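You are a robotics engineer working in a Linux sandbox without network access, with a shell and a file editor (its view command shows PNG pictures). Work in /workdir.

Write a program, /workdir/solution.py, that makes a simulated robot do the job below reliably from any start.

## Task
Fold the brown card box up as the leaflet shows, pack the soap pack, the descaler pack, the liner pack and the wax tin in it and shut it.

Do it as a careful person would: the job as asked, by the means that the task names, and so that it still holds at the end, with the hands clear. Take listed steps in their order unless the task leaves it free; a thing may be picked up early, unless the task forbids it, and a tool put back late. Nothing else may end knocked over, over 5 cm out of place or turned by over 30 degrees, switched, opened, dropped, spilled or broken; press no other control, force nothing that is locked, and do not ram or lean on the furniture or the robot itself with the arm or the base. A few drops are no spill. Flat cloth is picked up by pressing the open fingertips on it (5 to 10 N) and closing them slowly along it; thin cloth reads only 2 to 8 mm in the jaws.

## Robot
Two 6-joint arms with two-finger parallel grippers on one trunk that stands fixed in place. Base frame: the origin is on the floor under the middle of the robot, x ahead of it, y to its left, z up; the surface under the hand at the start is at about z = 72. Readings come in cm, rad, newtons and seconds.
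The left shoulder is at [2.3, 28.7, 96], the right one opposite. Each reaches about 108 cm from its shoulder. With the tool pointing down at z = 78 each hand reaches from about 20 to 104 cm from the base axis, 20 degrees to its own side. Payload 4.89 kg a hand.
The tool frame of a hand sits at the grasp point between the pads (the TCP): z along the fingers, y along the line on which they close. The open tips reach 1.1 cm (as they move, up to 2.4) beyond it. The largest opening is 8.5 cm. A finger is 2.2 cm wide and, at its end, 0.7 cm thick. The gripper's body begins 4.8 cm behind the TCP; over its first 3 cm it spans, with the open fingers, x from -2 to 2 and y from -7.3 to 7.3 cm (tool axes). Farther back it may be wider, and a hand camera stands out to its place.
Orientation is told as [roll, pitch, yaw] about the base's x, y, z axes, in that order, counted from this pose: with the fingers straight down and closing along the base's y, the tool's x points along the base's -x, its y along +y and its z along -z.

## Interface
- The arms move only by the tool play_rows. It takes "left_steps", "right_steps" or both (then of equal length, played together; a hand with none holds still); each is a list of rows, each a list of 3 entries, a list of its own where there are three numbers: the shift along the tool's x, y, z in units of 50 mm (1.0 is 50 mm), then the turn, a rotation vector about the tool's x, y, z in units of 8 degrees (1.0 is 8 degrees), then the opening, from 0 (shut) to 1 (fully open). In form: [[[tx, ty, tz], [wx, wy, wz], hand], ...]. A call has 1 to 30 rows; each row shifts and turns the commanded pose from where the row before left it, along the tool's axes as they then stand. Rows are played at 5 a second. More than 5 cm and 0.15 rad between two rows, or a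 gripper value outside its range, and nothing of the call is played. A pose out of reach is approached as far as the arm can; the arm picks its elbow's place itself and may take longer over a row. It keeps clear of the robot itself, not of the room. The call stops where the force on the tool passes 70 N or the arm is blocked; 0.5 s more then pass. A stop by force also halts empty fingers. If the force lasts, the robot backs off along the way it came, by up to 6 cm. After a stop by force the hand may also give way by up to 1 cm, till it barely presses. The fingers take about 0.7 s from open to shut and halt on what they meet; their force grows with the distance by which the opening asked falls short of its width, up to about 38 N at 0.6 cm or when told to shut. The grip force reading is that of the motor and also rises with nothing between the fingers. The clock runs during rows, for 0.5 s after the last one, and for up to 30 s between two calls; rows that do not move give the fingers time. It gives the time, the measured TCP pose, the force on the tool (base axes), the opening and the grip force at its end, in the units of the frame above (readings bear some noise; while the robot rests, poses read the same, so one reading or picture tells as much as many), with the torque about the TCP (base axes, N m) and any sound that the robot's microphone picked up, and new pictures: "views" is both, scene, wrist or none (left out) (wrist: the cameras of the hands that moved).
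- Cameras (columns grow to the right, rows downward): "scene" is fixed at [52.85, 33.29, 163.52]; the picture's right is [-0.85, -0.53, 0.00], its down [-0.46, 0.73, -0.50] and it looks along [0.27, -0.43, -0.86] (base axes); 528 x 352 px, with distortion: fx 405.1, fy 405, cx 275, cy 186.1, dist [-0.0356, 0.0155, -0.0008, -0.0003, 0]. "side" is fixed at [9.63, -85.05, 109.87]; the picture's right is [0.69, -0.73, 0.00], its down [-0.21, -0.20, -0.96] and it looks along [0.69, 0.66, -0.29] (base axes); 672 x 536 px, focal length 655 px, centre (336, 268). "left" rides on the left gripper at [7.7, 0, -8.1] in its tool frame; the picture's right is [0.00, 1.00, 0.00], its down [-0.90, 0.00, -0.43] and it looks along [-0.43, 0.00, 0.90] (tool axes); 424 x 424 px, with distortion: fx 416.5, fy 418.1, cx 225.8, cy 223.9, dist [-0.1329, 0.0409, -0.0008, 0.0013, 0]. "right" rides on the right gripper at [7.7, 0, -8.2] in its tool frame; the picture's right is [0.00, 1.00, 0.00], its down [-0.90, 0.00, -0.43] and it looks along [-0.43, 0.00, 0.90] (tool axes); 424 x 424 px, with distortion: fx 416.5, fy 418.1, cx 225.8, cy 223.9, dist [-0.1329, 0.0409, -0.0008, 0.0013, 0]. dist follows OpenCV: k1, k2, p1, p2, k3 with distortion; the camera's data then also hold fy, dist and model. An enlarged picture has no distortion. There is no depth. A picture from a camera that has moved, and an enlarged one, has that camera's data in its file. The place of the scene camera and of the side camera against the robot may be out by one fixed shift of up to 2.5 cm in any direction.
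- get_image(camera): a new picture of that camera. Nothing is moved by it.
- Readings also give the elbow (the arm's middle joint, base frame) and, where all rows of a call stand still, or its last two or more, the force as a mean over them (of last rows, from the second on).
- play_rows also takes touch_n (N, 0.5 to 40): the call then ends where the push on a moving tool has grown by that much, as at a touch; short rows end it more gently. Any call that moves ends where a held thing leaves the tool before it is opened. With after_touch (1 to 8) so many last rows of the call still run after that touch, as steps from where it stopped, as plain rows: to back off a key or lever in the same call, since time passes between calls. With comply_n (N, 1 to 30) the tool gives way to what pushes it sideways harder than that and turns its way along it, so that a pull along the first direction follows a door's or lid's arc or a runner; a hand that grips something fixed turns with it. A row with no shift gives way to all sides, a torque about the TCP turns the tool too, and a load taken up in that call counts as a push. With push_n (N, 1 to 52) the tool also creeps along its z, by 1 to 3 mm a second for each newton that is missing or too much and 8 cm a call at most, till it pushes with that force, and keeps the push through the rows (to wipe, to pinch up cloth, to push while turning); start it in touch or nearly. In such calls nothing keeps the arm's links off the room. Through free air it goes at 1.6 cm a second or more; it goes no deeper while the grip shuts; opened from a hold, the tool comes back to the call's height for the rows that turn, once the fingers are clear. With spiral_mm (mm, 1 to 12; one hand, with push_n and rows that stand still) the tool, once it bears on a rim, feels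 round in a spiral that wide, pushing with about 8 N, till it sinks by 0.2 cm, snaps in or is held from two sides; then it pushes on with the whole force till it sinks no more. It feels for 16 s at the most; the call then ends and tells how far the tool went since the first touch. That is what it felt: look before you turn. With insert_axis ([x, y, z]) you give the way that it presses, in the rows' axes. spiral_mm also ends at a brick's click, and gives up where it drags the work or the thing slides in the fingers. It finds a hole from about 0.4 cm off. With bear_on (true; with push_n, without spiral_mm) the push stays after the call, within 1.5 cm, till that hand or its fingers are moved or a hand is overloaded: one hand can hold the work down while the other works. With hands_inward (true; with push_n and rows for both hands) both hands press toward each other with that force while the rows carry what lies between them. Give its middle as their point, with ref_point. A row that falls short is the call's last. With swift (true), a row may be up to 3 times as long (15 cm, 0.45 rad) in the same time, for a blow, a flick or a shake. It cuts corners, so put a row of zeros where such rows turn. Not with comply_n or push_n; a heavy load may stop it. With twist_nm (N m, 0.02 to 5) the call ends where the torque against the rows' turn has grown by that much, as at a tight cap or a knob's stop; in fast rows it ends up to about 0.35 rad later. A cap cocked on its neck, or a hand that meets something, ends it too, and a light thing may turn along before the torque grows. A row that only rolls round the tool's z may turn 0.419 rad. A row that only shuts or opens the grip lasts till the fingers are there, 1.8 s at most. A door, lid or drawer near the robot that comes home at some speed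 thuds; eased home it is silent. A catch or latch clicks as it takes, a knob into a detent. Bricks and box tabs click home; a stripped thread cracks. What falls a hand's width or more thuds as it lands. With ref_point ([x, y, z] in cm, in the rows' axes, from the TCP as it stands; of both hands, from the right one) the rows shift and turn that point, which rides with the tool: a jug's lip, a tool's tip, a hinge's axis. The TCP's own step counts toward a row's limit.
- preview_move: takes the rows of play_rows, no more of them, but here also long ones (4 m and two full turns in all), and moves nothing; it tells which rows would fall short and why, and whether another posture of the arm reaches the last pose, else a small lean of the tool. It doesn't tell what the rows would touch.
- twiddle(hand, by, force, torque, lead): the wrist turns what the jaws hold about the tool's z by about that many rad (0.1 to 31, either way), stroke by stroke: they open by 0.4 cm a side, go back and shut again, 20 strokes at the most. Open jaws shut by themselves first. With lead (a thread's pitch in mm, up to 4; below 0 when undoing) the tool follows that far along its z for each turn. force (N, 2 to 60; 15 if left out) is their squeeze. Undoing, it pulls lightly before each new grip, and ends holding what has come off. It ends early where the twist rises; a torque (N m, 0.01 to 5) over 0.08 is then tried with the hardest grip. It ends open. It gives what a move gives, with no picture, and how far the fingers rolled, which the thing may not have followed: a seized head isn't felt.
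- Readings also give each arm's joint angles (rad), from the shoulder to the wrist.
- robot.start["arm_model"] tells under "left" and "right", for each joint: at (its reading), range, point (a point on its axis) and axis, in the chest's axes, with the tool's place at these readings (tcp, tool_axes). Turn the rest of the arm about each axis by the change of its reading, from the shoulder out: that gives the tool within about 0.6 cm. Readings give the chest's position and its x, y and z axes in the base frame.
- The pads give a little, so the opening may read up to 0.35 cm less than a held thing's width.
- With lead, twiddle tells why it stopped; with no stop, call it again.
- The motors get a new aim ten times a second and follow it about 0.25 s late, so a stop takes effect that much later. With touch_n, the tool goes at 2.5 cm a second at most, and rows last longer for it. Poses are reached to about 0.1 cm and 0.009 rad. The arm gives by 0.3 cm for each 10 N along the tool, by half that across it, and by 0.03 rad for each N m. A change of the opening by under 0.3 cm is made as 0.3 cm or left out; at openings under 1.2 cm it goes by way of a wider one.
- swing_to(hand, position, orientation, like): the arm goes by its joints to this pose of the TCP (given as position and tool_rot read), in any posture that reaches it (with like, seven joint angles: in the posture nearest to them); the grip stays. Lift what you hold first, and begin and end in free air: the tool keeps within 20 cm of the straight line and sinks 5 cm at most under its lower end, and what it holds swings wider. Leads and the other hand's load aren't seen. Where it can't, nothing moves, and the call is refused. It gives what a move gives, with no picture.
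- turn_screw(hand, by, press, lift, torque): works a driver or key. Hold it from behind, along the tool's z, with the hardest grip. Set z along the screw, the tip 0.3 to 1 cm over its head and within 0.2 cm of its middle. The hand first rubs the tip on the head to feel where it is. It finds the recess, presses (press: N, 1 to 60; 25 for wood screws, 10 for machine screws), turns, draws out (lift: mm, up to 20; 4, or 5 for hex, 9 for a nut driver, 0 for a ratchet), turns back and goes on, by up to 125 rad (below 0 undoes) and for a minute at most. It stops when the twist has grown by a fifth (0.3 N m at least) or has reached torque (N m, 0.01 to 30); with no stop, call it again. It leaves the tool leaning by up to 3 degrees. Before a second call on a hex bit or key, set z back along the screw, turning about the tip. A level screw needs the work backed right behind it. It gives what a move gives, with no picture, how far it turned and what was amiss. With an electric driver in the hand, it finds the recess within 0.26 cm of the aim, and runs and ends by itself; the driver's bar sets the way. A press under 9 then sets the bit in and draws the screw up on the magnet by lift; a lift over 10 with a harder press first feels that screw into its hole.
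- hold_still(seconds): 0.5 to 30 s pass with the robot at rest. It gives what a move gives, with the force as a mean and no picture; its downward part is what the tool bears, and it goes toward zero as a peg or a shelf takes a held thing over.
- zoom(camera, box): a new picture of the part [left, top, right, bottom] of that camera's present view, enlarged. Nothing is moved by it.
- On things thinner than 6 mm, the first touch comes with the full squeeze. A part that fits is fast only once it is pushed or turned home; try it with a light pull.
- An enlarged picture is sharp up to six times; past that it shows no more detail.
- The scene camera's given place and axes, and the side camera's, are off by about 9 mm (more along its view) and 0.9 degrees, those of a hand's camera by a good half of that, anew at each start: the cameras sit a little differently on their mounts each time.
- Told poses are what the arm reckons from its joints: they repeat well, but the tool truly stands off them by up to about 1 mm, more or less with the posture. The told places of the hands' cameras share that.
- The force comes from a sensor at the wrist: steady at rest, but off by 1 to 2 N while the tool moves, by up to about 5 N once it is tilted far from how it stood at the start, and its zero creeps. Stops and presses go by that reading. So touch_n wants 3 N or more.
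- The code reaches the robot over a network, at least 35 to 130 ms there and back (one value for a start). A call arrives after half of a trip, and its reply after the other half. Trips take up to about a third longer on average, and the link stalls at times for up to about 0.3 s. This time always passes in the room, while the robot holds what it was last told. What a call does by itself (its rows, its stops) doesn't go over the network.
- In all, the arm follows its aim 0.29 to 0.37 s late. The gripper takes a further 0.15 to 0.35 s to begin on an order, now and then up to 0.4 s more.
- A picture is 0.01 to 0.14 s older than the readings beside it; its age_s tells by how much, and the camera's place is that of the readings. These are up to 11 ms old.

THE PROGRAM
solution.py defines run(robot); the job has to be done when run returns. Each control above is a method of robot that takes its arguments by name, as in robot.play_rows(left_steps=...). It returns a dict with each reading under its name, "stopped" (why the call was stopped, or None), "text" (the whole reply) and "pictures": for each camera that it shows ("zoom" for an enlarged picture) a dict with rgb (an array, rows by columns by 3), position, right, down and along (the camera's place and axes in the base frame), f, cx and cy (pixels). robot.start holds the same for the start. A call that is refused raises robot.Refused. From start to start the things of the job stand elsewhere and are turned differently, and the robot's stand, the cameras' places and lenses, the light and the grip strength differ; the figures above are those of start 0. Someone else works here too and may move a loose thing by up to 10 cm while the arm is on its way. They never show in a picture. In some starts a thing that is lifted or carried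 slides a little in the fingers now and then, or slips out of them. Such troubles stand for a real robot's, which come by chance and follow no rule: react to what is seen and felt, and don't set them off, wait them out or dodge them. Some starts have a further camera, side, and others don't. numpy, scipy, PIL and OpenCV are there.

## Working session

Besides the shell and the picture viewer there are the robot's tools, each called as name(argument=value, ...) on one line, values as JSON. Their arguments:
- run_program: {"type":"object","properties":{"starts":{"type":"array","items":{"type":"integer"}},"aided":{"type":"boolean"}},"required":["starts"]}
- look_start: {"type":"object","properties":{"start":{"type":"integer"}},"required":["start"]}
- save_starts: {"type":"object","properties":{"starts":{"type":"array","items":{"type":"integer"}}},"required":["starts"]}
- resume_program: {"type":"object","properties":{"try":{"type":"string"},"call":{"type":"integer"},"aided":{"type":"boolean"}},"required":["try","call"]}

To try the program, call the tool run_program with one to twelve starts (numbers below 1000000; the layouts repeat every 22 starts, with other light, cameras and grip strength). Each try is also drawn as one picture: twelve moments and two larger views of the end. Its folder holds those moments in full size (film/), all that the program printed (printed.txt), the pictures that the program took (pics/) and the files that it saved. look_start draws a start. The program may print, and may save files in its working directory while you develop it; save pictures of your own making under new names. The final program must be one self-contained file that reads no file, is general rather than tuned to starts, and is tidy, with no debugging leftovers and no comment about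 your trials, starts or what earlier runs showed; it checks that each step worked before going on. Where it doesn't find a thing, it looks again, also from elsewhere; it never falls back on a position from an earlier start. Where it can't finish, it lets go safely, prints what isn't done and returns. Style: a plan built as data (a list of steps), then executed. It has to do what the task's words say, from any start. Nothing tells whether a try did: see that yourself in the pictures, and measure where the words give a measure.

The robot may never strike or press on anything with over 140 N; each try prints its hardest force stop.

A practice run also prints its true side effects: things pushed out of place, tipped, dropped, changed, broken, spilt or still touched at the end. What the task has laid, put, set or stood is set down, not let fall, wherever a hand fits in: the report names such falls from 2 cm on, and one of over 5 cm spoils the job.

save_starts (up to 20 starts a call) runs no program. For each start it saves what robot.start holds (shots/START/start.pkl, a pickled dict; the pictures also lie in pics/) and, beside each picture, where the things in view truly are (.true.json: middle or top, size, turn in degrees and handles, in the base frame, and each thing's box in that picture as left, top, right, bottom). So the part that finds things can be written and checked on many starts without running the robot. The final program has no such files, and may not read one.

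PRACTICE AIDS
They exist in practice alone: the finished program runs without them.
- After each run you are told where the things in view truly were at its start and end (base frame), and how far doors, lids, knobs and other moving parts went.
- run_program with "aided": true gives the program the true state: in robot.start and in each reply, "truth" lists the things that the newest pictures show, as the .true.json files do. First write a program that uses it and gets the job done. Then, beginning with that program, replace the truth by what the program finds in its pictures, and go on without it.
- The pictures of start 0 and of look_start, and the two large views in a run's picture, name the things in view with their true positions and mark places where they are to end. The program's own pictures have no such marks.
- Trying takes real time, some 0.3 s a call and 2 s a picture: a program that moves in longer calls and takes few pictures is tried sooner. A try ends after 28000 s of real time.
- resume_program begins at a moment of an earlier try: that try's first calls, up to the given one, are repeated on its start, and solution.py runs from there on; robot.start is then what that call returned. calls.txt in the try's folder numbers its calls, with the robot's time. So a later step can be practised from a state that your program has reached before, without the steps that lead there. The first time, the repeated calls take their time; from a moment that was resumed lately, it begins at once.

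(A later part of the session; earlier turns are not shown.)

```bash
cd /workdir; cat src/c_model.py src/d_eyes.py
```

```text
# ---------------------------------------------------------------- the things

CARD = 0.3
SIDE, WALL, LID = 8.4, 4.9, 15.8   # the base's half size, a wall's height and the lid's length, crease to crease
FRONT, BACK, RIGHT, LEFT = (0, -1), (0, 1), (1, 0), (-1, 0)
TABS = 2
NAMED = {1: "right", -1: "left"}


def mirrored(half):
    return half + [(-u, v) for u, v in half]


def panel_table():
    """Per panel of the flat blank: its parent, the way it points, its crease's distance and its outline."""
    panels = {
        "base": (None, None, None, mirrored([(8.5, -8.4), (8.5, 8.4)])),
        "front wall": ("base", (0, -1), 8.4, mirrored([(8.6, -8.4), (8.6, -13.3)])),
        "wall top": ("front wall", (0, -1), 13.3, mirrored([(8.2, -13.3), (8.2, -13.95)])),
        "inner wall": ("wall top", (0, -1), 13.95, mirrored([(8.3, -13.95), (8.05, -18.7)])),
        "back wall": ("base", (0, 1), 8.4, mirrored([(8.6, 8.4), (8.6, 13.3)])),
        "lid": ("back wall", (0, 1), 13.3, mirrored([(8.2, 13.3), (8.2, 29.1)])),
        "flap": ("lid", (0, 1), 29.1, mirrored([(7.8, 29.1), (6.5, 33.1)])),
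    }
    wing = [(8.05, 13.7), (9.9, 14.7), (11.3, 16.5), (12.25, 18.5), (12.25, 26.8), (8.05, 28.5)]
    for s, name in NAMED.items():
        panels[name + " side"] = ("base", (s, 0), 8.4, [(s * u, v) for u in (8.4, 13.5) for v in (-8.02, 8.02)])
        panels[name + " wing"] = ("lid", (s, 0), 8.05, [(s * u, v) for u, v in wing])
        panels[name + " tab"] = ("inner wall", (0, -1), 18.7, [(s * u, v) for u in (2.95, 6.45) for v in (-18.7, -19)])
        for end, e, far in (("back", 1, 13.67), ("front", -1, 14.04)):
            ear = [(8.8, 8.02), (13.32, 8.02), (13.32, far - 2), (12.3, far), (8.8, far)]
            panels[f"{name} {end} ear"] = (name + " side", (0, e), 8.02, [(s * u, e * v) for u, v in ear])
    return panels


def prism(outline, height):
    return np.array([(u, v, z) for u, v in outline for z in (0.0, height)])


PANELS = panel_table()
SLABS = {name: prism(panel[3], CARD) for name, panel in PANELS.items()}


def frame_of(state):
    return Frame(state["x"], state["y"], state["yaw"], state.get("z", 0))


def place_at(point, yaw, z=0.0):
    return dict(x=point[0], y=point[1], yaw=yaw, z=z)


def box_parts(state):
    """The corners of every panel, for the box's place (x, y, yaw) and its creases' angles."""
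    frame = frame_of(state)
    placed = {"base": (frame.axes, frame.origin)}
    for name, (parent, way, distance, _) in PANELS.items():
        if parent:
            R, t = placed[parent]
            crease = vec(way[0] * distance, way[1] * distance, CARD / 2)
            bend = turn((way[1], -way[0], 0), state[name])
            placed[name] = R @ bend, t + R @ (crease - bend @ crease)
    return [SLABS[name] @ R.T + t for name, (R, t) in placed.items()]


class Item(namedtuple("Item", "name size tint spot grip_yaw")):
    """A thing to pack: its size, its colour against the table, its place in the box and the
    direction there, from u, in which the fingers close on it. A round thing is as long as wide."""

    @property
    def round(self):
        return self.size[0] == self.size[1]

    def parts(self, state):
        length, width, height = self.size
        if self.round:
            outline = [(width / 2 * cos(a), width / 2 * sin(a)) for a in range(0, 360, 20)]
        else:
            outline = mirrored([(length / 2, -width / 2), (length / 2, width / 2)])
        return [frame_of(state).to_world(prism(outline, height))]

    def distance(self, state, points):
        """How far these points lie outside it, seen from above."""
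        beyond = abs(frame_of(state).to_local(points)[..., :2]) - np.divide(self.size[:2], 2)
        return np.linalg.norm(np.maximum(beyond, 0), axis=-1)


ITEMS = (
    Item("wax tin", (5.4, 5.4, 1.9), (0.9, 0.0), (3.1, 4.0), 0),
    Item("descaler pack", (6.6, 4.2, 1.9), (0.42, -1.1), (-3.4, 3.4), 90),
    Item("soap pack", (6.8, 4.5, 2.0), (-1.1, 0.55), (3.2, -2.9), 0),
    Item("liner pack", (7.0, 4.4, 2.0), (0.12, 1.4), (-3.2, -2.8), 0),
)


# ---------------------------------------------------------------- eyes

BROWN = vec(0.145, 0.20)   # the card's colour against the table's, as log(R/G) and log(G/B)
MOUNT_SPREAD = vec(0.4, 0.4, 0.4, 0.008, 0.008, 0.008)


def table_grid(step, height=0.0):
    x, y = np.meshgrid(np.arange(15, 125, step), np.arange(-85, 65, step), indexing="ij")
    return np.stack([x, y, np.full(x.shape, TABLE + height)], axis=-1)


def stamp(outlines, size):
    """A picture that is 1 within these convex outlines of (row, column) points."""
    picture = np.zeros(size, np.float32)
    for outline in outlines:
        cv2.fillConvexPoly(picture, cv2.convexHull(np.int32(outline[:, ::-1] * 16)), 1, shift=4)
    return picture


def brownness(colour):
    """0 on the table and 1 on the card; NaN on other colours."""
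    along = colour[..., :2] @ BROWN / (BROWN @ BROWN)
    across = colour[..., :2] @ unit((BROWN[1], -BROWN[0]))
    return np.where((along > -0.4) & (along < 2.2) & (abs(across) < 0.1), along, np.nan)


def card_evidence(colour):
    """1 on the card, -1 on the table and 0 on other colours."""
    return np.nan_to_num(np.clip(2 * brownness(colour) - 1, -1, 1))


def foreignness(profiles):
    """Along lines that start outside a thing: 0 on table and card, 1 on other colours and on white."""
    tint, light = profiles[..., :2], profiles[..., 2]
    along = np.clip(tint @ BROWN / (BROWN @ BROWN), -0.15, 1.4)
    coloured = np.linalg.norm(tint - along[..., None] * BROWN, axis=-1) / 0.15 - 0.3
    white = (light - light[:, :3].mean(axis=1, keepdims=True)) / 0.25 - 0.3
    return np.maximum.accumulate(np.clip(np.maximum(coloured, white), 0, 1), axis=1)


class View:
    """A picture of a hand's camera, as log(R/G), log(G/B) and log(G), with the fingers and the `balls`
    of the other arm blanked out. Places in it are (x/z, y/z) in the camera's axes."""

    def __init__(self, hand, picture, pose, balls):
        self.hand, self.picture = hand, picture
        self.position = vec(*picture["position"])
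        self.axes = Rotation.from_matrix([picture[k] for k in ("right", "down", "along")]).as_matrix()
        light = np.log(cv2.GaussianBlur(np.float32(picture["rgb"]), (0, 0), 0.8) + 4)
        self.colour = np.dstack([light[..., :2] - light[..., 1:], light[..., 1]])
        ring = [(cos(a), sin(a), 0) for a in range(0, 360, 30)] @ self.axes
        blanked = [middle + radius * ring for middle, radius in zip(*balls) if (middle - self.position) @ self.axes[2] > 5]
        for side in (1, -1):
            finger = [(x, side * (pose.gap / 2 + y), z) for x in (-1.6, 1.6)
                      for z, wide in ((tip_reach(pose.gap) + 0.3, 1.8), (-3, 3)) for y in (-0.5, wide)]
            blanked.append(finger @ pose.R.T + pose.p)
        outlines = [self.pixels(self.project(points, np.zeros(6))).T for points in blanked]
        self.colour[stamp(outlines, light.shape[:2]) > 0] = np.nan

    def project(self, points, mount):
        local = ((points - self.position) @ self.axes.T - mount[:3]) @ Rotation.from_rotvec(mount[3:]).as_matrix()
        return local[..., :2] / np.maximum(local[..., 2:], 1.0)

    def pixels(self, places):
        x, y = np.moveaxis(np.clip(places, -1, 1), -1, 0)
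        k1, k2, p1, p2, k3 = self.picture["dist"]
        r2 = x * x + y * y
        scale = 1 + r2 * (k1 + r2 * (k2 + r2 * k3))
        column = self.picture["cx"] + self.picture["f"] * (x * scale + 2 * p1 * x * y + p2 * (r2 + 2 * x * x))
        row = self.picture["cy"] + self.picture["fy"] * (y * scale + p1 * (r2 + 2 * y * y) + 2 * p2 * x * y)
        return np.array([row, column]) - 0.5

    def sample(self, places):
        """The colour at these places; NaN outside the picture."""
        pixels = self.pixels(places)
        return np.stack([ndimage.map_coordinates(self.colour[..., k], pixels, order=1, cval=np.nan)
                         for k in range(3)], axis=-1)


Marks = namedtuple("Marks", "start end share normal found asked")


class Eyes:
    """Fits outlines of convex parts to the pictures of the hands' cameras."""

    def __init__(self):
        self.mount = {hand: np.zeros(6) for hand in HANDS}
        self.table = {}

    def learn_table(self, views):
        """The commonest colour in each camera's pictures is the table's."""
        for hand in {view.hand for view in views}:
            tints = np.concatenate([v.colour[::3, ::3, :2].reshape(-1, 2) for v in views if v.hand == hand])
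            edges = np.arange(-0.3, 0.7, 0.01)
            counts = ndimage.gaussian_filter(np.histogram2d(*tints.T, bins=[edges, edges])[0], 2)
            self.table[hand] = vec(*edges[list(np.unravel_index(counts.argmax(), counts.shape))] + 0.005, 0)

    def colour_at(self, view, points):
        return view.sample(view.project(points, self.mount[view.hand])) - self.table[view.hand]

    def marks(self, view, parts, beside, signal, window):
        """Points along the parts' common outline, clear of the parts `beside` them,
        and where the picture shows the outline near each point."""
        own, parts = sum(map(len, parts)), [*parts, *beside]
        corners = view.project(np.concatenate(parts), self.mount[view.hand])
        pixel, reach = 1 / view.picture["f"], window / view.picture["f"]
        firsts = np.cumsum([0] + [len(part) for part in parts])
        hulls = [a + cv2.convexHull(np.float32(corners[a:b] / pixel), returnPoints=False)[:, 0]
                 for a, b in zip(firsts, firsts[1:])]
        start, end = np.concatenate(hulls), np.concatenate([np.roll(hull, -1) for hull in hulls])
        along = corners[end] - corners[start]
        length = np.linalg.norm(along, axis=1) + 1e-9
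        normals = along[:, ::-1] * (1, -1) / length[:, None]
        offsets = np.sum(normals * corners[start], axis=1)
        hull_starts = np.cumsum([0] + [len(hull) for hull in hulls[:-1]])

        def covered(places):
            return (np.maximum.reduceat(places @ normals.T - offsets, hull_starts, axis=-1) < 0).any(axis=-1)

        counts = np.minimum(np.round(length / (4 * pixel)), 80).astype(int) * (start < own)
        edge = np.repeat(np.arange(len(start)), counts)
        share = np.concatenate([(np.arange(n) + 0.5) / max(n, 1) for n in counts])[:, None]
        solid = np.concatenate(parts)
        place = view.project(solid[start[edge]] * (1 - share) + solid[end[edge]] * share, self.mount[view.hand])
        normal = normals[edge]
        keep = covered(place - reach * normal) & (abs(place) < 0.6).all(axis=1)
        for out in (0.3 * pixel, reach / 2, reach):
            keep &= ~covered(place + out * normal)
        edge, share, place, normal = edge[keep], share[keep], place[keep], normal[keep]
        steps = np.linspace(reach, -reach, 4 * window + 1)
        colour = view.sample(place[:, None] + steps[:, None] * normal[:, None]) - self.table[view.hand]
        level, seen = signal(colour), np.isfinite(colour).all(axis=(1, 2))
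        outer, inner = level[:, :3].mean(axis=1), level[:, -3:].mean(axis=1)
        good = seen & (inner > 0.6) & (outer < 0.4) & (inner - outer > 0.5)
        filled = (level[good] - (inner + outer)[good, None] / 2) * 2 / (inner - outer)[good, None] + 0.5
        shift = (np.clip(np.nan_to_num(filled, nan=1), 0, 1).mean(axis=1) - 0.5) * len(steps) * (steps[0] - steps[1])
        return Marks(start[edge[good]], end[edge[good]], share[good], normal[good],
                     place[good] + shift[:, None] * normal[good], seen.sum())

    def fit(self, shape, state, spread, views, signal, windows=(16, 8, 5, 4), calibrate=(), beside=()):
        """Adjust the entries of `state` named in `spread`, and the mounts of the hands in `calibrate`,
        till the shape's outline lies on the pictures. Gives the new state and the share that fits."""
        names, guess = list(spread), vec(*(state[name] for name in spread))
        scale = np.concatenate([list(spread.values())] + [MOUNT_SPREAD] * len(calibrate))

        def unpack(x):
            values = x * scale
            mounts = {**self.mount, **dict(zip(calibrate, values[len(names):].reshape(-1, 6)))}
            return {**state, **dict(zip(names, guess + values[:len(names)]))}, mounts

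        def errors(x, marks):
            trial, mounts = unpack(x)
            solid, pixels = np.concatenate(shape(trial)), []
            for view, m in zip(views, marks):
                place = view.project(solid[m.start] * (1 - m.share) + solid[m.end] * m.share, mounts[view.hand])
                pixels.append(np.sum((place - m.found) * m.normal, axis=1) * view.picture["f"])
            return np.concatenate(pixels + [x])

        x = np.concatenate([np.zeros(len(names))] + [self.mount[hand] / MOUNT_SPREAD for hand in calibrate])
        for window in windows:
            marks = [self.marks(view, shape(unpack(x)[0]), beside, signal, window) for view in views]
            x = least_squares(errors, x, args=(marks,), loss="cauchy", f_scale=window / 4, max_nfev=12).x
            self.mount = unpack(x)[1]
        close = np.sum(abs(errors(x, marks)[:-len(x)]) < 2)
        return unpack(x)[0], close / max(sum(m.asked for m in marks), 20)

    def search_box(self, state, views):
        """The place on the whole table where the box's footprint matches best."""
        grid = table_grid(1.0)
        seen = np.float32(np.clip(sum(card_evidence(self.colour_at(view, grid)) for view in views), -1, 1))
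        found = []
        for yaw in range(-180, 180, 3):
            parts = box_parts({**state, "x": 37, "y": 37, "yaw": yaw})
            score = cv2.filter2D(seen, -1, stamp([p[:, :2] for p in parts], (75, 75)), borderType=cv2.BORDER_CONSTANT)
            found.append((score.max(), *grid.reshape(-1, 3)[score.argmax(), :2], yaw))
        return {**state, **dict(zip(("x", "y", "yaw"), max(found)[1:]))}

    def search_angle(self, state, name, angles, views):
        """Which of these angles of a crease matches the pictures best; in doubt, the one it has."""
        places = (np.stack(np.mgrid[:424, :424], axis=-1) - 212) / 400
        seen = [card_evidence(view.sample(places) - self.table[view.hand]) for view in views]

        def match(angle):
            parts = box_parts({**state, name: angle})
            shapes = ([view.project(p, self.mount[view.hand]) * 400 + 212 for p in parts] for view in views)
            return sum(np.sum(s * stamp(shape, s.shape)) for s, shape in zip(seen, shapes)) - 3 * abs(angle - state[name])

        return max([state[name], *angles], key=match)

    def fit_item(self, item, place, views, beside, windows):
        spread = dict(x=1.2, y=1.2) if item.round else dict(x=1.2, y=1.2, yaw=12)
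        return self.fit(item.parts, place, spread, views, foreignness, windows, beside=beside)

    def find_item(self, item, views, beside):
        """The item's place, on the table or else on top of another item; or None."""
        for floor in (0.0, 2.0):
            grid, tried, found = table_grid(0.4, floor + item.size[2] - 0.5), [], []
            for view in views:
                tint = np.nan_to_num(self.colour_at(view, grid)[..., :2])
                coloured = tint @ unit(item.tint) > np.maximum(0.45, 0.93 * np.linalg.norm(tint, axis=-1))
                labels = ndimage.label(coloured, np.ones((3, 3)))[0]
                areas = np.bincount(labels.ravel()) * 0.4 ** 2
                for label in np.flatnonzero((areas > 3) & (areas < 55)):
                    middle, sides, yaw = cv2.minAreaRect(np.float32(grid[labels == label][:, :2]))
                    borne = not floor or any(np.hypot(*(part.mean(axis=0)[:2] - middle)) < 6 for part in beside)
                    if borne and all(np.hypot(*np.subtract(middle, other)) > 0.6 for other in tried):
                        tried.append(middle)
                        guess = place_at(middle, yaw + 90 * (sides[1] > sides[0]), floor)
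                        found.append(self.fit_item(item, guess, views, beside, (11, 8, 6, 5)))
            place, share = max(found, key=lambda result: result[1], default=(None, 0))
            if share > 0.55:
                return place
        return None


class Room:
    """Where the table begins, and how far each place over it lies from things that are not the job's.
    A place is free if bare table is seen through it in any picture."""

    LAYER = 5.0

    def __init__(self, eyes, views, own_parts):
        grid = table_grid(1.0)
        self.corner = grid[0, 0, :2]
        bare = [self.bare_table(eyes.colour_at(view, grid)) for view in views]
        own = stamp([part[:, :2] - self.corner for part in own_parts], grid.shape[:2]) > 0
        free = np.any(bare, axis=0) | ndimage.binary_dilation(own, iterations=3)
        ahead = abs(grid[0, :, 1] + 18) < 28
        first = 1 + np.max(np.flatnonzero(free[:55, ahead].mean(axis=1) < 0.75), initial=0)
        self.edge = grid[first, 0, 0] - 1.3
        free[5:first + 2] = True
        labels = ndimage.label(~free)[0]
        free |= (np.bincount(labels.ravel()) < 7)[labels]
        layers = [ndimage.distance_transform_edt(free)]
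        for height in self.LAYER * np.arange(1, 6):
            for view, seen in zip(views, bare):
                eye = view.position - UP * TABLE
                behind = eye + (grid - UP * TABLE - eye) * eye[2] / (eye[2] - height)
                free |= ndimage.map_coordinates(seen, np.moveaxis(behind[..., :2] - self.corner, -1, 0), order=0)
            layers.append(ndimage.distance_transform_edt(free))
        self.distance = np.array(layers + [np.full(free.shape, 50.0)])

    @staticmethod
    def bare_table(colour):
        """The wide, even stretches of the table's colour."""
        level = colour[..., :2] @ BROWN / (BROWN @ BROWN)
        even = (abs(level) < 0.5) & (abs(colour[..., :2] @ unit((BROWN[1], -BROWN[0]))) < 0.08)
        for axis in (0, 1):
            even &= abs(np.diff(colour[..., 2], axis=axis, prepend=np.nan)) < 0.15
            even &= abs(np.diff(level, axis=axis, prepend=np.nan)) < 0.25
        labels, count = ndimage.label(ndimage.binary_opening(even, np.ones((2, 2))))
        wide = [k for k in range(1, count + 1) if np.sum(labels == k) > 200 and np.median(level[labels == k]) > -0.25]
        return np.isin(labels, wide)

    def clearance(self, points):
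        x, y, z = np.moveaxis(np.asarray(points) - (*self.corner, TABLE), -1, 0)
        return ndimage.map_coordinates(self.distance, [z // self.LAYER, x, y], order=1, mode="nearest")
```

```bash
cd /workdir; cat src/e_layout.py src/f_work.py
```

```text
# ---------------------------------------------------------------- where to work

WORK_YAW = 180.0   # the front wall toward the left hand and the lid toward the right one
MIDDLE = (0, 7, 0)
WING = 20.2        # where along the lid its wings are folded
WIDE = 2.2         # how much wider than a thing the fingers come down round it
LOW = 1.2          # the height at which things are carried over bare table
BLANK = np.array([(u, v, 0) for u in np.linspace(-13.5, 13.5, 10) for v in np.linspace(-19, 33, 18)
                  if abs(u) < 8.5 or -14.5 < v < 29])
FINGER_ROOM = np.concatenate([BLANK * (1.06, 1.02, 1), [(u, v, 0) for u in (-16.5, 16.5) for v in (-5, -2, 1, 19, 22)],
                              [(u, v, 0) for u in (-3, 0, 3) for v in (-24, -21.5, 36, 39)]])
WATCH = {"left": ((0, -12, 37), tool_axes(FRONT)), "right": ((0, 27, 37), tool_axes(BACK))}
EXTREMES = {   # the fingertips' places and the axes that ask the most of each arm's reach, or of room for its wrist
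    "left": [((-12.6, -8, 2), tool_axes(FRONT)), ((-4, WING, 6), tool_axes(LEFT, FRONT, 34)), WATCH["left"],
             ((8.2, -7.6, 5), tool_axes(FRONT, (1, -0.6), 30)), ((0, -13, 3), tool_axes(RIGHT, FRONT, 35)),
             ((0, -6, 6), tool_axes(RIGHT, FRONT, 54))],
    "right": [((-14.5, -3, 6), tool_axes(BACK)), ((-4, -7.3, 6), tool_axes(BACK, LEFT, 20)),
              ((14.5, WING, 0), tool_axes(BACK)), ((0, 35, 1.4), tool_axes(FRONT, BACK, 48))]}

Lift = namedtuple("Lift", "side pusher camera holder axes")
Slide = namedtuple("Slide", "hand camera path")
Grip = namedtuple("Grip", "hand axes width offset", defaults=((0, 0, 0),))


def other(hand):
    return HANDS[1 - HANDS.index(hand)]


def cloud(parts):
    """Points all over those parts that stand up from the table."""
    points = [part[0] - UP * 100 for part in parts[:1]]
    for part in parts:
        if part[:, 2].max() > TABLE + 1:
            for a, b in itertools.combinations(part[1::2], 2):
                points += list(np.linspace(a, b, 2 + int(np.linalg.norm(b - a) / 0.8)))
    return np.array(points)


def in_the_way(places, points, room=2.0):
    return [item for item, place in places.items() if item.distance(place, points).min() < room]


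def handle_pose(frame, side, camera, gap=0.0, height=1.5):
    return frame.tip((side * SIDE, 0, height), tool_axes(camera))._replace(gap=gap)


def grip_pose(place, grip, slack, lift=0.0):
    """The pose that holds an item at this place, with the fingers `slack` wider than the item."""
    point = grip.offset + UP * (lift + 0.7 + 0.8 * abs(grip.axes[2, 0]))
    return frame_of(place).tip(point, grip.axes, grip.width)._replace(gap=min(grip.width + slack, OPEN))


class Layout:
    """Chooses places, ways and holds that the arms reach and that keep clear of the room's things."""

    def __init__(self, reach, room):
        self.reach, self.room = reach, room

    def intrusion(self, hand, pose, wanted):
        """How far the arm comes nearer than `wanted` to the room's things; infinite if it does low down."""
        middles, radii = self.reach[hand].balls(pose)
        into = np.maximum(radii + wanted - self.room.clearance(middles - UP * radii[:, None]), 0)
        return np.inf if (into[middles[:, 2] - radii < TABLE + 3] > wanted / 2).any() else into.sum()

    def spare_reach(self, frame):
        """The least reach to spare in all the work on a box that lies here."""
        return min(self.reach[hand].margin(frame.tip(*extreme) for extreme in EXTREMES[hand]) for hand in HANDS)

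    def work_place(self, now, places):
        """A clear place near the robot where both hands reach all of the box."""
        options = []
        for x, y in itertools.product(self.room.edge + np.arange(15.7, 46, 1.5), range(-40, 10, 2)):
            frame = Frame(x, y, WORK_YAW)
            free = self.room.clearance(frame.to_world(BLANK))
            if free.min() > 1.5 and (spare := self.spare_reach(frame)) > 2:
                cost = 3 * np.sum(np.maximum(5 - free, 0) ** 2) + 30 * max(4.5 - spare, 0) + 10 * x
                cost += 10 * sum(self.intrusion(hand, frame.tip(*pose), 3) for hand in HANDS for pose in EXTREMES[hand])
                cost += 12 * len(in_the_way(places, frame.to_world(FINGER_ROOM)))
                options.append((cost + np.linalg.norm(frame.origin - now.origin), frame))
        require(options, "there is no free place where both hands reach the box")
        return min(options, key=lambda option: option[0])[1]

    def lift(self, frame, side):
        """How both hands can raise this side where the box lies, or None."""
        spot, options = frame.to_world((side * 15, 0, 0)), []
        if spot[0] < self.room.edge + 0.5 or self.room.clearance([spot])[0] < 2:
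            return None
        for pusher, camera in itertools.product(HANDS, (FRONT, BACK)):
            holder = other(pusher)
            pushes = [frame.tip((side * u, 0, z), tool_axes(camera)) for u, z in ((15, 0), (15, 10), (7.5, 4))]
            spare = self.reach[pusher].margin(pushes)
            if spare < 1:
                continue
            pushing = [self.reach[pusher].balls(pose) for pose in pushes]
            for bearing, tilt, roll in itertools.product(range(-90, 91, 30), (22, 30, 38), (-90, 90)):
                lean = yawed(bearing) @ (-side, 0, 0)
                axes = tool_axes(yawed(roll) @ lean, lean, tilt)
                holds = [frame.tip((-side * 4, 0, z), axes) for z in (0, 10)]
                apart = min(room_between(self.reach[holder].balls(holds[0]), balls) for balls in pushing)
                least = min(spare, self.reach[holder].margin(holds), 1 + apart)
                leftward = (holds[0].p - 24 * holds[0].R[:, 2] - pushes[2].p)[1] * (1 if holder == "left" else -1)
                if least > 1.5 and leftward > -3:
                    merit = min(least, 4) + min(leftward, 15) / 5 - tilt / 20 + (pusher == "right")
                    options.append((merit, Lift(side, pusher, camera, holder, axes)))
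        return max(options, key=lambda option: option[0], default=(0, None))[1]

    def paths(self, start, goal, places):
        """Ways that shift the box, turn it about its middle and shift it on; the best first."""
        a, b = (frame.to_world(MIDDLE)[:2] for frame in (start, goal))
        change, options = wrap(goal.yaw - start.yaw), []
        turns = [change, change - 360 * np.sign(change)] if abs(change) > 150 else [change]
        around = [(a + b) / 2 + offset for offset in itertools.product(range(-12, 13, 4), repeat=2)]
        for pivot, angle in itertools.product([a, b] + around, turns):
            knots, path = np.array([(*a, 0), (*pivot, 0), (*pivot, angle), (*b, angle)]), []
            for p, q in zip(knots, knots[1:]):
                count = 1 + int(max(np.linalg.norm((q - p)[:2]) / 2, abs(q - p)[2] / 4))
                for x, y, turned in np.linspace(p, q, count + 1)[1:]:
                    path.append(Frame(*(vec(x, y, 0) - yawed(start.yaw + turned) @ MIDDLE)[:2], start.yaw + turned))
            swept = np.concatenate([frame.to_world(BLANK) for frame in path])
            lying = self.room.clearance(start.to_world(BLANK)).min()
            if pivot[0] > self.room.edge + 10 and self.room.clearance(swept).min() > min(2.0, lying - 0.5):
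                length = np.linalg.norm(pivot - a) + np.linalg.norm(pivot - b)
                options.append((25 * len(in_the_way(places, swept)) + length, path))
        return [path for _, path in sorted(options, key=lambda option: option[0])]

    def slide(self, start, goal, places, sides):
        """A side out of `sides`, and how a hand can slide the box by it to the goal; or None."""
        for path in self.paths(start, goal, places):
            for side, hand, camera in itertools.product(sides, HANDS[::-1], (FRONT, BACK)):
                ends = [handle_pose(frame, side, camera, height=10) for frame in (start, goal)]
                if self.reach[hand].margin(ends + [handle_pose(frame, side, camera) for frame in path]) > 1.5:
                    return side, Slide(hand, camera, path)
        return None

    def drag(self, start, places):
        """A nearby place with a free way to it, where a side can be raised."""
        options = []
        for length, bearing in itertools.product((6, 10, 14, 18), range(90, 271, 15)):
            path = [Frame(*start.origin[:2] + k * vec(cos(bearing), sin(bearing)), start.yaw)
                    for k in range(2, length + 1, 2)]
            swept = np.concatenate([frame.to_world(BLANK) for frame in path])
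            if self.room.clearance(swept).min() > 1 and path[-1].to_world(MIDDLE)[0] > self.room.edge + 10:
                cost = 20 * len(in_the_way(places, swept)) + length + abs(bearing - 180) / 30
                options.append((cost, path[-2], path[-1]))
        for _, almost, goal in sorted(options, key=lambda option: option[0]):
            if any(self.lift(almost, side) and self.lift(goal, side) for side in NAMED):
                return goal
        raise Trouble("the box cannot be brought within reach of both hands")

    def awkwardness(self, hand, pose, obstacles):
        """What speaks against this pose of a hand: infinite if it is out of reach or hits something."""
        spare = self.reach[hand].margin([pose, raised(pose, 9)])
        if spare < 1:
            return np.inf
        middles, radii = self.reach[hand].balls(pose)
        free = np.min(cdist(middles, obstacles).min(axis=1) - radii)
        if free < 0 or (middles[:, 2] - radii)[radii > 2].min() < TABLE + 0.8:
            return np.inf
        return max(4 - spare, 0) + 4 * max(1 - free, 0) + 3 * self.intrusion(hand, pose, 1)

    def grips(self, item, place, obstacles):
        """The ways to take an item, each with its cost; the best first."""
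        options = []
        for hand, bearing, tilt in itertools.product(HANDS, range(0, 360, 30 if item.round else 90), (0, 20, 32, 42)):
            way, lengthwise = (cos(bearing), sin(bearing)), not item.round and bearing % 180 == 90
            grip = Grip(hand, tool_axes(way, way, tilt), item.size[0 if lengthwise else 1])
            pose = grip_pose(place, grip, WIDE)
            roll = abs(self.reach[hand].posture(pose.p, pose.R)[2])
            cost = self.awkwardness(hand, pose, obstacles) + tilt / 6 + 4 * lengthwise + roll / 90 + (hand == "right")
            if cost < np.inf:
                options.append((cost, grip))
        return sorted(options, key=lambda option: option[0])

    def spare_spot(self, place, grip, keep_off, obstacles):
        """A free place to set an item down with this grip, best where an upright hand can take it again."""
        spots, origin = table_grid(2.0).reshape(-1, 3), frame_of(place).origin
        spots = spots[(spots[:, 0] > self.room.edge + 6) & (self.room.clearance(spots) > 6)]
        spots = spots[cdist(spots[:, :2], keep_off[:, :2]).min(axis=1) > 6.2]
        options = []
        for spot in spots:
            upright = max(reach.margin([Pose(spot + UP * 12, DOWN)]) for reach in self.reach.values())
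            crowded = max(12 - self.room.clearance(np.linspace(origin, spot, 8)[2:]).min(), 0)
            options.append((min(max(4 - upright, 0) * 4, 25) + np.linalg.norm(spot - origin) / 6 + 2 * crowded, spot))
        for _, spot in sorted(options, key=lambda option: option[0]):
            for offset in (0, 45, -45):
                bearing = heading(self.reach[grip.hand].shoulder - spot) + offset
                goal = place_at(spot, bearing - heading(grip.axes[:, 0]))
                if self.awkwardness(grip.hand, grip_pose(goal, grip, WIDE), obstacles) < 4:
                    return goal
        return None

    def headroom(self, item, place, grip, obstacles, wanted):
        """How high an item has to be carried at this place, for it and the hand to clear everything."""
        pose = grip_pose(place, grip, 0)
        middles, radii = self.reach[grip.hand].balls(pose)
        over = cdist(middles[:, :2], obstacles[:, :2]) < radii[:, None] + 0.6
        lifts = (obstacles[:, 2] - (middles[:, 2] - radii)[:, None])[over]
        tops = obstacles[item.distance(place, obstacles) < 1.0, 2] - TABLE
        height = np.max(np.concatenate([lifts, tops]) + 0.7, initial=LOW)
        bottoms = middles + UP * (height - radii[:, None])
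        grazing = (self.room.clearance(bottoms) < radii) & (bottoms[:, 2] < TABLE + 22)
        return 12.0 if grazing.any() or self.room.clearance([frame_of(place).origin])[0] < wanted else height

    def route(self, item, grip, start, goal, obstacles):
        """The places through which to carry an item: as low as what lies between allows, and but briefly high."""
        reach, (a, b) = self.reach[grip.hand], (frame_of(place).origin[:2] for place in (start, goal))
        first, last = (np.degrees(reach.split(*grip_pose(place, grip, 0)[:2])[3]) for place in (start, goal))
        wanted = min(5.5, *self.room.clearance([frame_of(place).origin for place in (start, goal)])) - 0.5
        best, least = None, np.inf
        for offset in sorted(itertools.product(range(-18, 19, 6), repeat=2), key=np.linalg.norm):
            via = (a + b) / 2 + offset
            legs = [np.linspace(p, q, 2 + int(np.linalg.norm(q - p) / 1.5)) for p, q in ((a, via), (via, b))]
            spots = np.concatenate([legs[0], legs[1][1:]])
            yaws = start["yaw"] + np.linspace(0, last - first, len(spots))
            places = [place_at(spot, yaw) for spot, yaw in zip(spots, yaws)]
            if len(spots) > least or via[0] < min(self.room.edge + 6, a[0], b[0]):
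                continue
            if best and reach.margin(grip_pose(place, grip, 0) for place in places) < 1:
                continue
            heights = ndimage.maximum_filter1d([self.headroom(item, p, grip, obstacles, wanted) for p in places], 3)
            cost = np.sum(1 + 1.5 * (heights > LOW + 0.5) + 6 * (heights > 4.5) + 6 * (heights > 7))
            if cost < least:
                knots = {0, len(legs[0]) - 1, len(spots) - 1}
                knots |= {k + side for k in np.flatnonzero(abs(np.diff(heights)) > 0.05) for side in (0, 1)}
                best, least = [{**places[k], "z": heights[k]} for k in sorted(knots)], cost
        return best


# ---------------------------------------------------------------- looking, holding and carrying

SCAN = ((50, 22, 32, -12), (60, 0, 32, -12), (60, 0, -5, -56), (50, 22, -5, -56))   # x, tilt and each hand's y
PARK = {"left": Pose(vec(42, 40, TABLE + 40), DOWN), "right": Pose(vec(42, -52, TABLE + 40), DOWN)}
PLACE = dict(x=1.5, y=1.5, yaw=4)
MAIN_CREASES = [name for name in PANELS if not name.endswith(("base", "top", "tab", "ear"))]
STIFFNESS = 21.0   # the push for each cm by which a hand is told to go into a thing
SQUEEZE = 0.3
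CLOSE_UP, FAR_OFF = (24, 14, 8, 6), (8, 5, 4)   # how many pixels from its expected place an item's outline is sought


def near(a, b, length, angle=180):
    return np.linalg.norm((a.origin - b.origin)[:2]) < length and abs(wrap(a.yaw - b.yaw)) <= angle


class Work:
    """What is known of the things, and the ways to look at them, hold them and carry them."""

    def __init__(self, robot):
        self.arms, self.eyes = Arms(robot), Eyes()
        self.box = dict.fromkeys(PANELS, 0.0)
        self.places, self.packed = {}, []
        self.layout = self.home = self.load = None
        self.asides = itertools.cycle((0, 6, 3))

    @property
    def frame(self):
        return frame_of(self.box)

    @property
    def at_home(self):
        return self.home is not None and near(self.frame, self.home, 3, 10) and self.layout.spare_reach(self.frame) > 0.3

    @property
    def loose(self):
        return {item: place for item, place in self.places.items() if item not in self.packed and not self.inside(item)}

    def inside(self, item):
        """Whether the item lies within the box's walls and under their rim."""
        u, v, z = self.frame.to_local(item.parts(self.places[item])[0]).T
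        return self.box["front wall"] > 80 and max(abs(u).max(), abs(v - 0.3).max()) < 8.4 and z.max() < WALL

    def beside(self, item):
        return [other.parts(place)[0] for other, place in self.places.items() if other != item]

    def obstacles(self, item):
        return cloud(box_parts(self.box) + self.beside(item))

    def look(self, *hands):
        arms = self.arms
        return [View(hand, arms.call("get_image", camera=hand)["pictures"][hand], arms.pose(hand), arms.balls(other(hand)))
                for hand in hands]

    def scan(self):
        """Pictures of the whole table, each time from slightly other places."""
        views, aside = [], next(self.asides)
        for x, tilt, *ys in SCAN:
            axes = tool_axes((-1, 0), (1, 0), tilt)
            self.arms.travel({hand: Pose(vec(x, y + aside, TABLE + 48), axes, OPEN) for hand, y in zip(HANDS, ys)})
            views += self.look(*HANDS)
        return views

    def circle(self, hand):
        """Pictures of the box from three sides; they tell how the hand's camera sits on its mount."""
        middle, views = self.frame.to_world(MIDDLE), []
        for offset in (-100, 0, 100):
            way = yawed(heading(self.arms.reach[hand].shoulder - middle) + offset)[:, 0]
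            pose = self.arms.nearest(hand, Pose(middle + 12 * way + 40 * UP, tool_axes(way), OPEN))
            self.arms.travel({hand: pose, other(hand): PARK[other(hand)]})
            views += self.look(hand)
        return views

    def lookout(self, hand, clear_of=None):
        """A pose from which the hand sees the box, out of the way of the other hand at `clear_of`."""
        outward = vec(0, 1 if hand == "left" else -1, 0)
        pose = Pose(self.frame.to_world(MIDDLE) + (-14, 0, 45) + 14 * outward, DOWN, OPEN)
        if self.at_home:
            pose = self.frame.tip(*WATCH[hand], OPEN)
        for length in range(0, 30, 4):
            tried = self.arms.nearest(hand, pose._replace(p=pose.p + length * outward))
            if not clear_of or min(room_between(self.arms.reach[hand].balls(tried), self.arms.reach[other(hand)].balls(q))
                                   for q in (clear_of, self.arms.above(other(hand), clear_of))) > 4:
                break
        return tried

    def track(self, views, expected, calibrate=()):
        """Follow the box's place in these pictures, and the creases that are `expected` to have come
        to new angles. Tells whether the box was seen."""
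        state = {**self.box, **expected}
        for search in (False, True):
            if search:
                state = self.eyes.search_box(state, views)
            state, _ = self.eyes.fit(box_parts, state, PLACE, views, brownness, (16, 8))
            for name in expected:
                state[name] = self.eyes.search_angle(state, name, range(-60, 121, 12), views)
            bent = {name: 6 for name in PANELS if name in expected or abs(state[name]) > 3}
            state, share = self.eyes.fit(box_parts, state, {**PLACE, **bent}, views, brownness, (10, 6, 4), calibrate)
            if share > 0.5:
                self.box.update({name: state[name] for name in (*PLACE, *expected)})
                return True
        return False

    def watch(self, expected=(), **poses):
        """Take the hands off the box and look at it; if it isn't there, look over the whole table."""
        self.arms.travel({hand: poses.get(hand) or self.lookout(hand) for hand in HANDS})
        views, expected = self.look(*HANDS), dict(expected)
        require(self.track(views, expected) or self.track(views := self.scan(), expected), "the box is not seen")
        return views

    def review(self):
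        """Look anew at the box's creases and at all the loose things."""
        self.watch({name: self.box[name] for name in MAIN_CREASES})
        unpacked = [item for item in ITEMS if item not in self.packed]
        views = self.scan() if unpacked else []
        for item in unpacked:
            self.places[item] = self.eyes.find_item(item, views, self.beside(item)) or self.places[item]

    def confirm(self, hand):
        """Make sure that the box still lies where it was last seen."""
        state, share = self.eyes.fit(box_parts, self.box, PLACE, self.look(hand), brownness, (12, 6))
        require(share > 0.4 and near(frame_of(state), self.frame, 1.2, 4), "the box is not seen at its place")

    def hold(self, hand, point, axes, force, lookout=None):
        """Press a shut hand down on this point of the box, while the other hand looks on."""
        touch = self.frame.tip(point + UP * (1.1 * abs(axes[2, 0]) + 0.65 * abs(axes[2, 1])), axes)
        self.arms.travel({hand: raised(touch, 1.2), other(hand): lookout or self.lookout(other(hand), touch)})
        self.confirm(other(hand))
        depth = 0.85 * force / STIFFNESS
        for _ in range(4):
            self.arms.go(hand, raised(touch, -depth), STILL, step=0.4)
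            lack = force - self.arms.force(hand)[2]
            if abs(lack) < 4:
                return
            depth += lack / STIFFNESS
        raise Trouble("the hand does not come to bear on the box")

    def locate(self, item, hand):
        """Find an item again: from above where it was, else all over the table."""
        origin, beside = frame_of(self.places[item]).origin, self.beside(item)
        way = unit((self.arms.reach[hand].shoulder - origin) * (1, 1, 0))
        pose = self.arms.nearest(hand, Pose(origin + 11 * way + 32 * UP, tool_axes(way), OPEN))
        self.arms.travel({hand: pose, other(hand): PARK[other(hand)]})
        place = self.eyes.find_item(item, self.look(hand), beside) or self.eyes.find_item(item, self.scan(), beside)
        require(place, f"the {item.name} is not seen")
        self.places[item] = place

    def holding(self):
        grip = self.load[1]
        return self.arms.gap(grip.hand) > grip.width - SQUEEZE + 0.11

    def take(self, item, choose):
        """Grip an item as `choose` tells for its place, after a look from close above.
        Tells whether there was such a grip."""
        unmoved = False
        for _ in range(4):
            place, grip = self.places[item], choose()
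            if not grip:
                return False
            hand = grip.hand
            self.arms.travel({hand: grip_pose(place, grip, WIDE, 4), other(hand): PARK[other(hand)]})
            seen, share = self.eyes.fit_item(item, place, self.look(hand), self.beside(item), CLOSE_UP)
            if share > 0.5 and near(frame_of(seen), frame_of(place), 1.5, 15):
                break
            if unmoved and share > 0.1:   # the hand's shadow blurs the outline, but it was just seen here from above
                seen = place
                break
            self.locate(item, hand)
            unmoved = near(frame_of(self.places[item]), frame_of(place), 0.7)
        else:
            raise Trouble(f"the {item.name} does not lie where it was seen")
        self.places[item] = seen
        touched = self.arms.go(hand, *(grip_pose(seen, grip, WIDE, z) for z in (3, 0)), touch_n=6, step=0.5)
        require(not touched, f"the fingers met something beside the {item.name}")
        self.load = item, grip
        self.arms.go(hand, Pose(gap=grip.width + 0.6, rows=4), Pose(gap=grip.width - SQUEEZE, rows=6))
        require(self.holding(), f"the fingers have missed the {item.name}")
        return True

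    def carry(self, grip, places):
        self.arms.go(grip.hand, *(grip_pose(place, grip, -SQUEEZE) for place in places), STILL, carrying=True, step=3.2)
        self.arms.settle(grip.hand)

    def put(self, goal, boxed=False):
        """Carry the held item low to the goal and set it down. Before it goes over the box's wall,
        see that the box is still there and how the item sits in the fingers."""
        item, grip = self.load
        route = self.layout.route(item, grip, self.places[item], goal, self.obstacles(item))
        if boxed:
            outside = [k for k, place in enumerate(route) if place["z"] < 4 and not near(frame_of(place), self.frame, SIDE)]
            pause, watcher = max(outside, default=0), other(grip.hand)
            self.carry(grip, route[:pause + 1])
            route = route[pause:]
            self.arms.travel({watcher: self.lookout(watcher, self.arms.aim[grip.hand])})
            self.confirm(watcher)
            self.arms.travel({watcher: PARK[watcher]})
            seen, share = self.eyes.fit_item(item, route[0], self.look(grip.hand), self.beside(item), CLOSE_UP)
            require(self.holding(), f"the {item.name} is not in the fingers")
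            if share > 0.6:
                grip = grip._replace(offset=-frame_of(route[0]).to_local(frame_of(seen).origin))
        self.carry(grip, route + [{**goal, "z": min(route[-1]["z"], 3.4)}])
        self.arms.go(grip.hand, grip_pose(goal, grip, -SQUEEZE, -0.4), touch_n=4, step=0.4, carrying=True)
        borne = self.arms.pose(grip.hand).p[2] - grip_pose(goal, grip, 0).p[2] > 1.2
        self.places[item] = {**goal, "z": goal["z"] + 2 * borne}
        self.let_go()

    def let_go(self):
        """Open the fingers a little on the item that was set down, and rise from it."""
        (_, grip), self.load = self.load, None
        aim = self.arms.aim[grip.hand]._replace(gap=grip.width + 0.6)
        self.arms.go(grip.hand, aim._replace(rows=6), raised(aim, 3)._replace(rows=3), raised(aim, 7))

    def withdraw(self):
        """After trouble: set down what is carried, open what pinches, and draw both hands back."""
        arms = self.arms
        if self.load:
            hand = self.load[1].hand
            aim = arms.aim[hand]
            if self.holding():
                arms.go(hand, raised(aim, TABLE + 0.3 + tip_reach(aim.gap) - aim.p[2]), touch_n=4, step=0.4)
            return self.let_go()
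        for hand in HANDS:
            aim, now = arms.aim[hand], arms.pose(hand)
            if now.p[2] < TABLE + 18:
                gap = min(now.gap + 4, OPEN) if 0.15 < now.gap < 4.5 else aim.gap
                eased = now._replace(R=aim.R, gap=gap, rows=6)
                arms.go(hand, eased, Pose(eased.p - 7 * aim.R[:, 2]), step=1.5)
```

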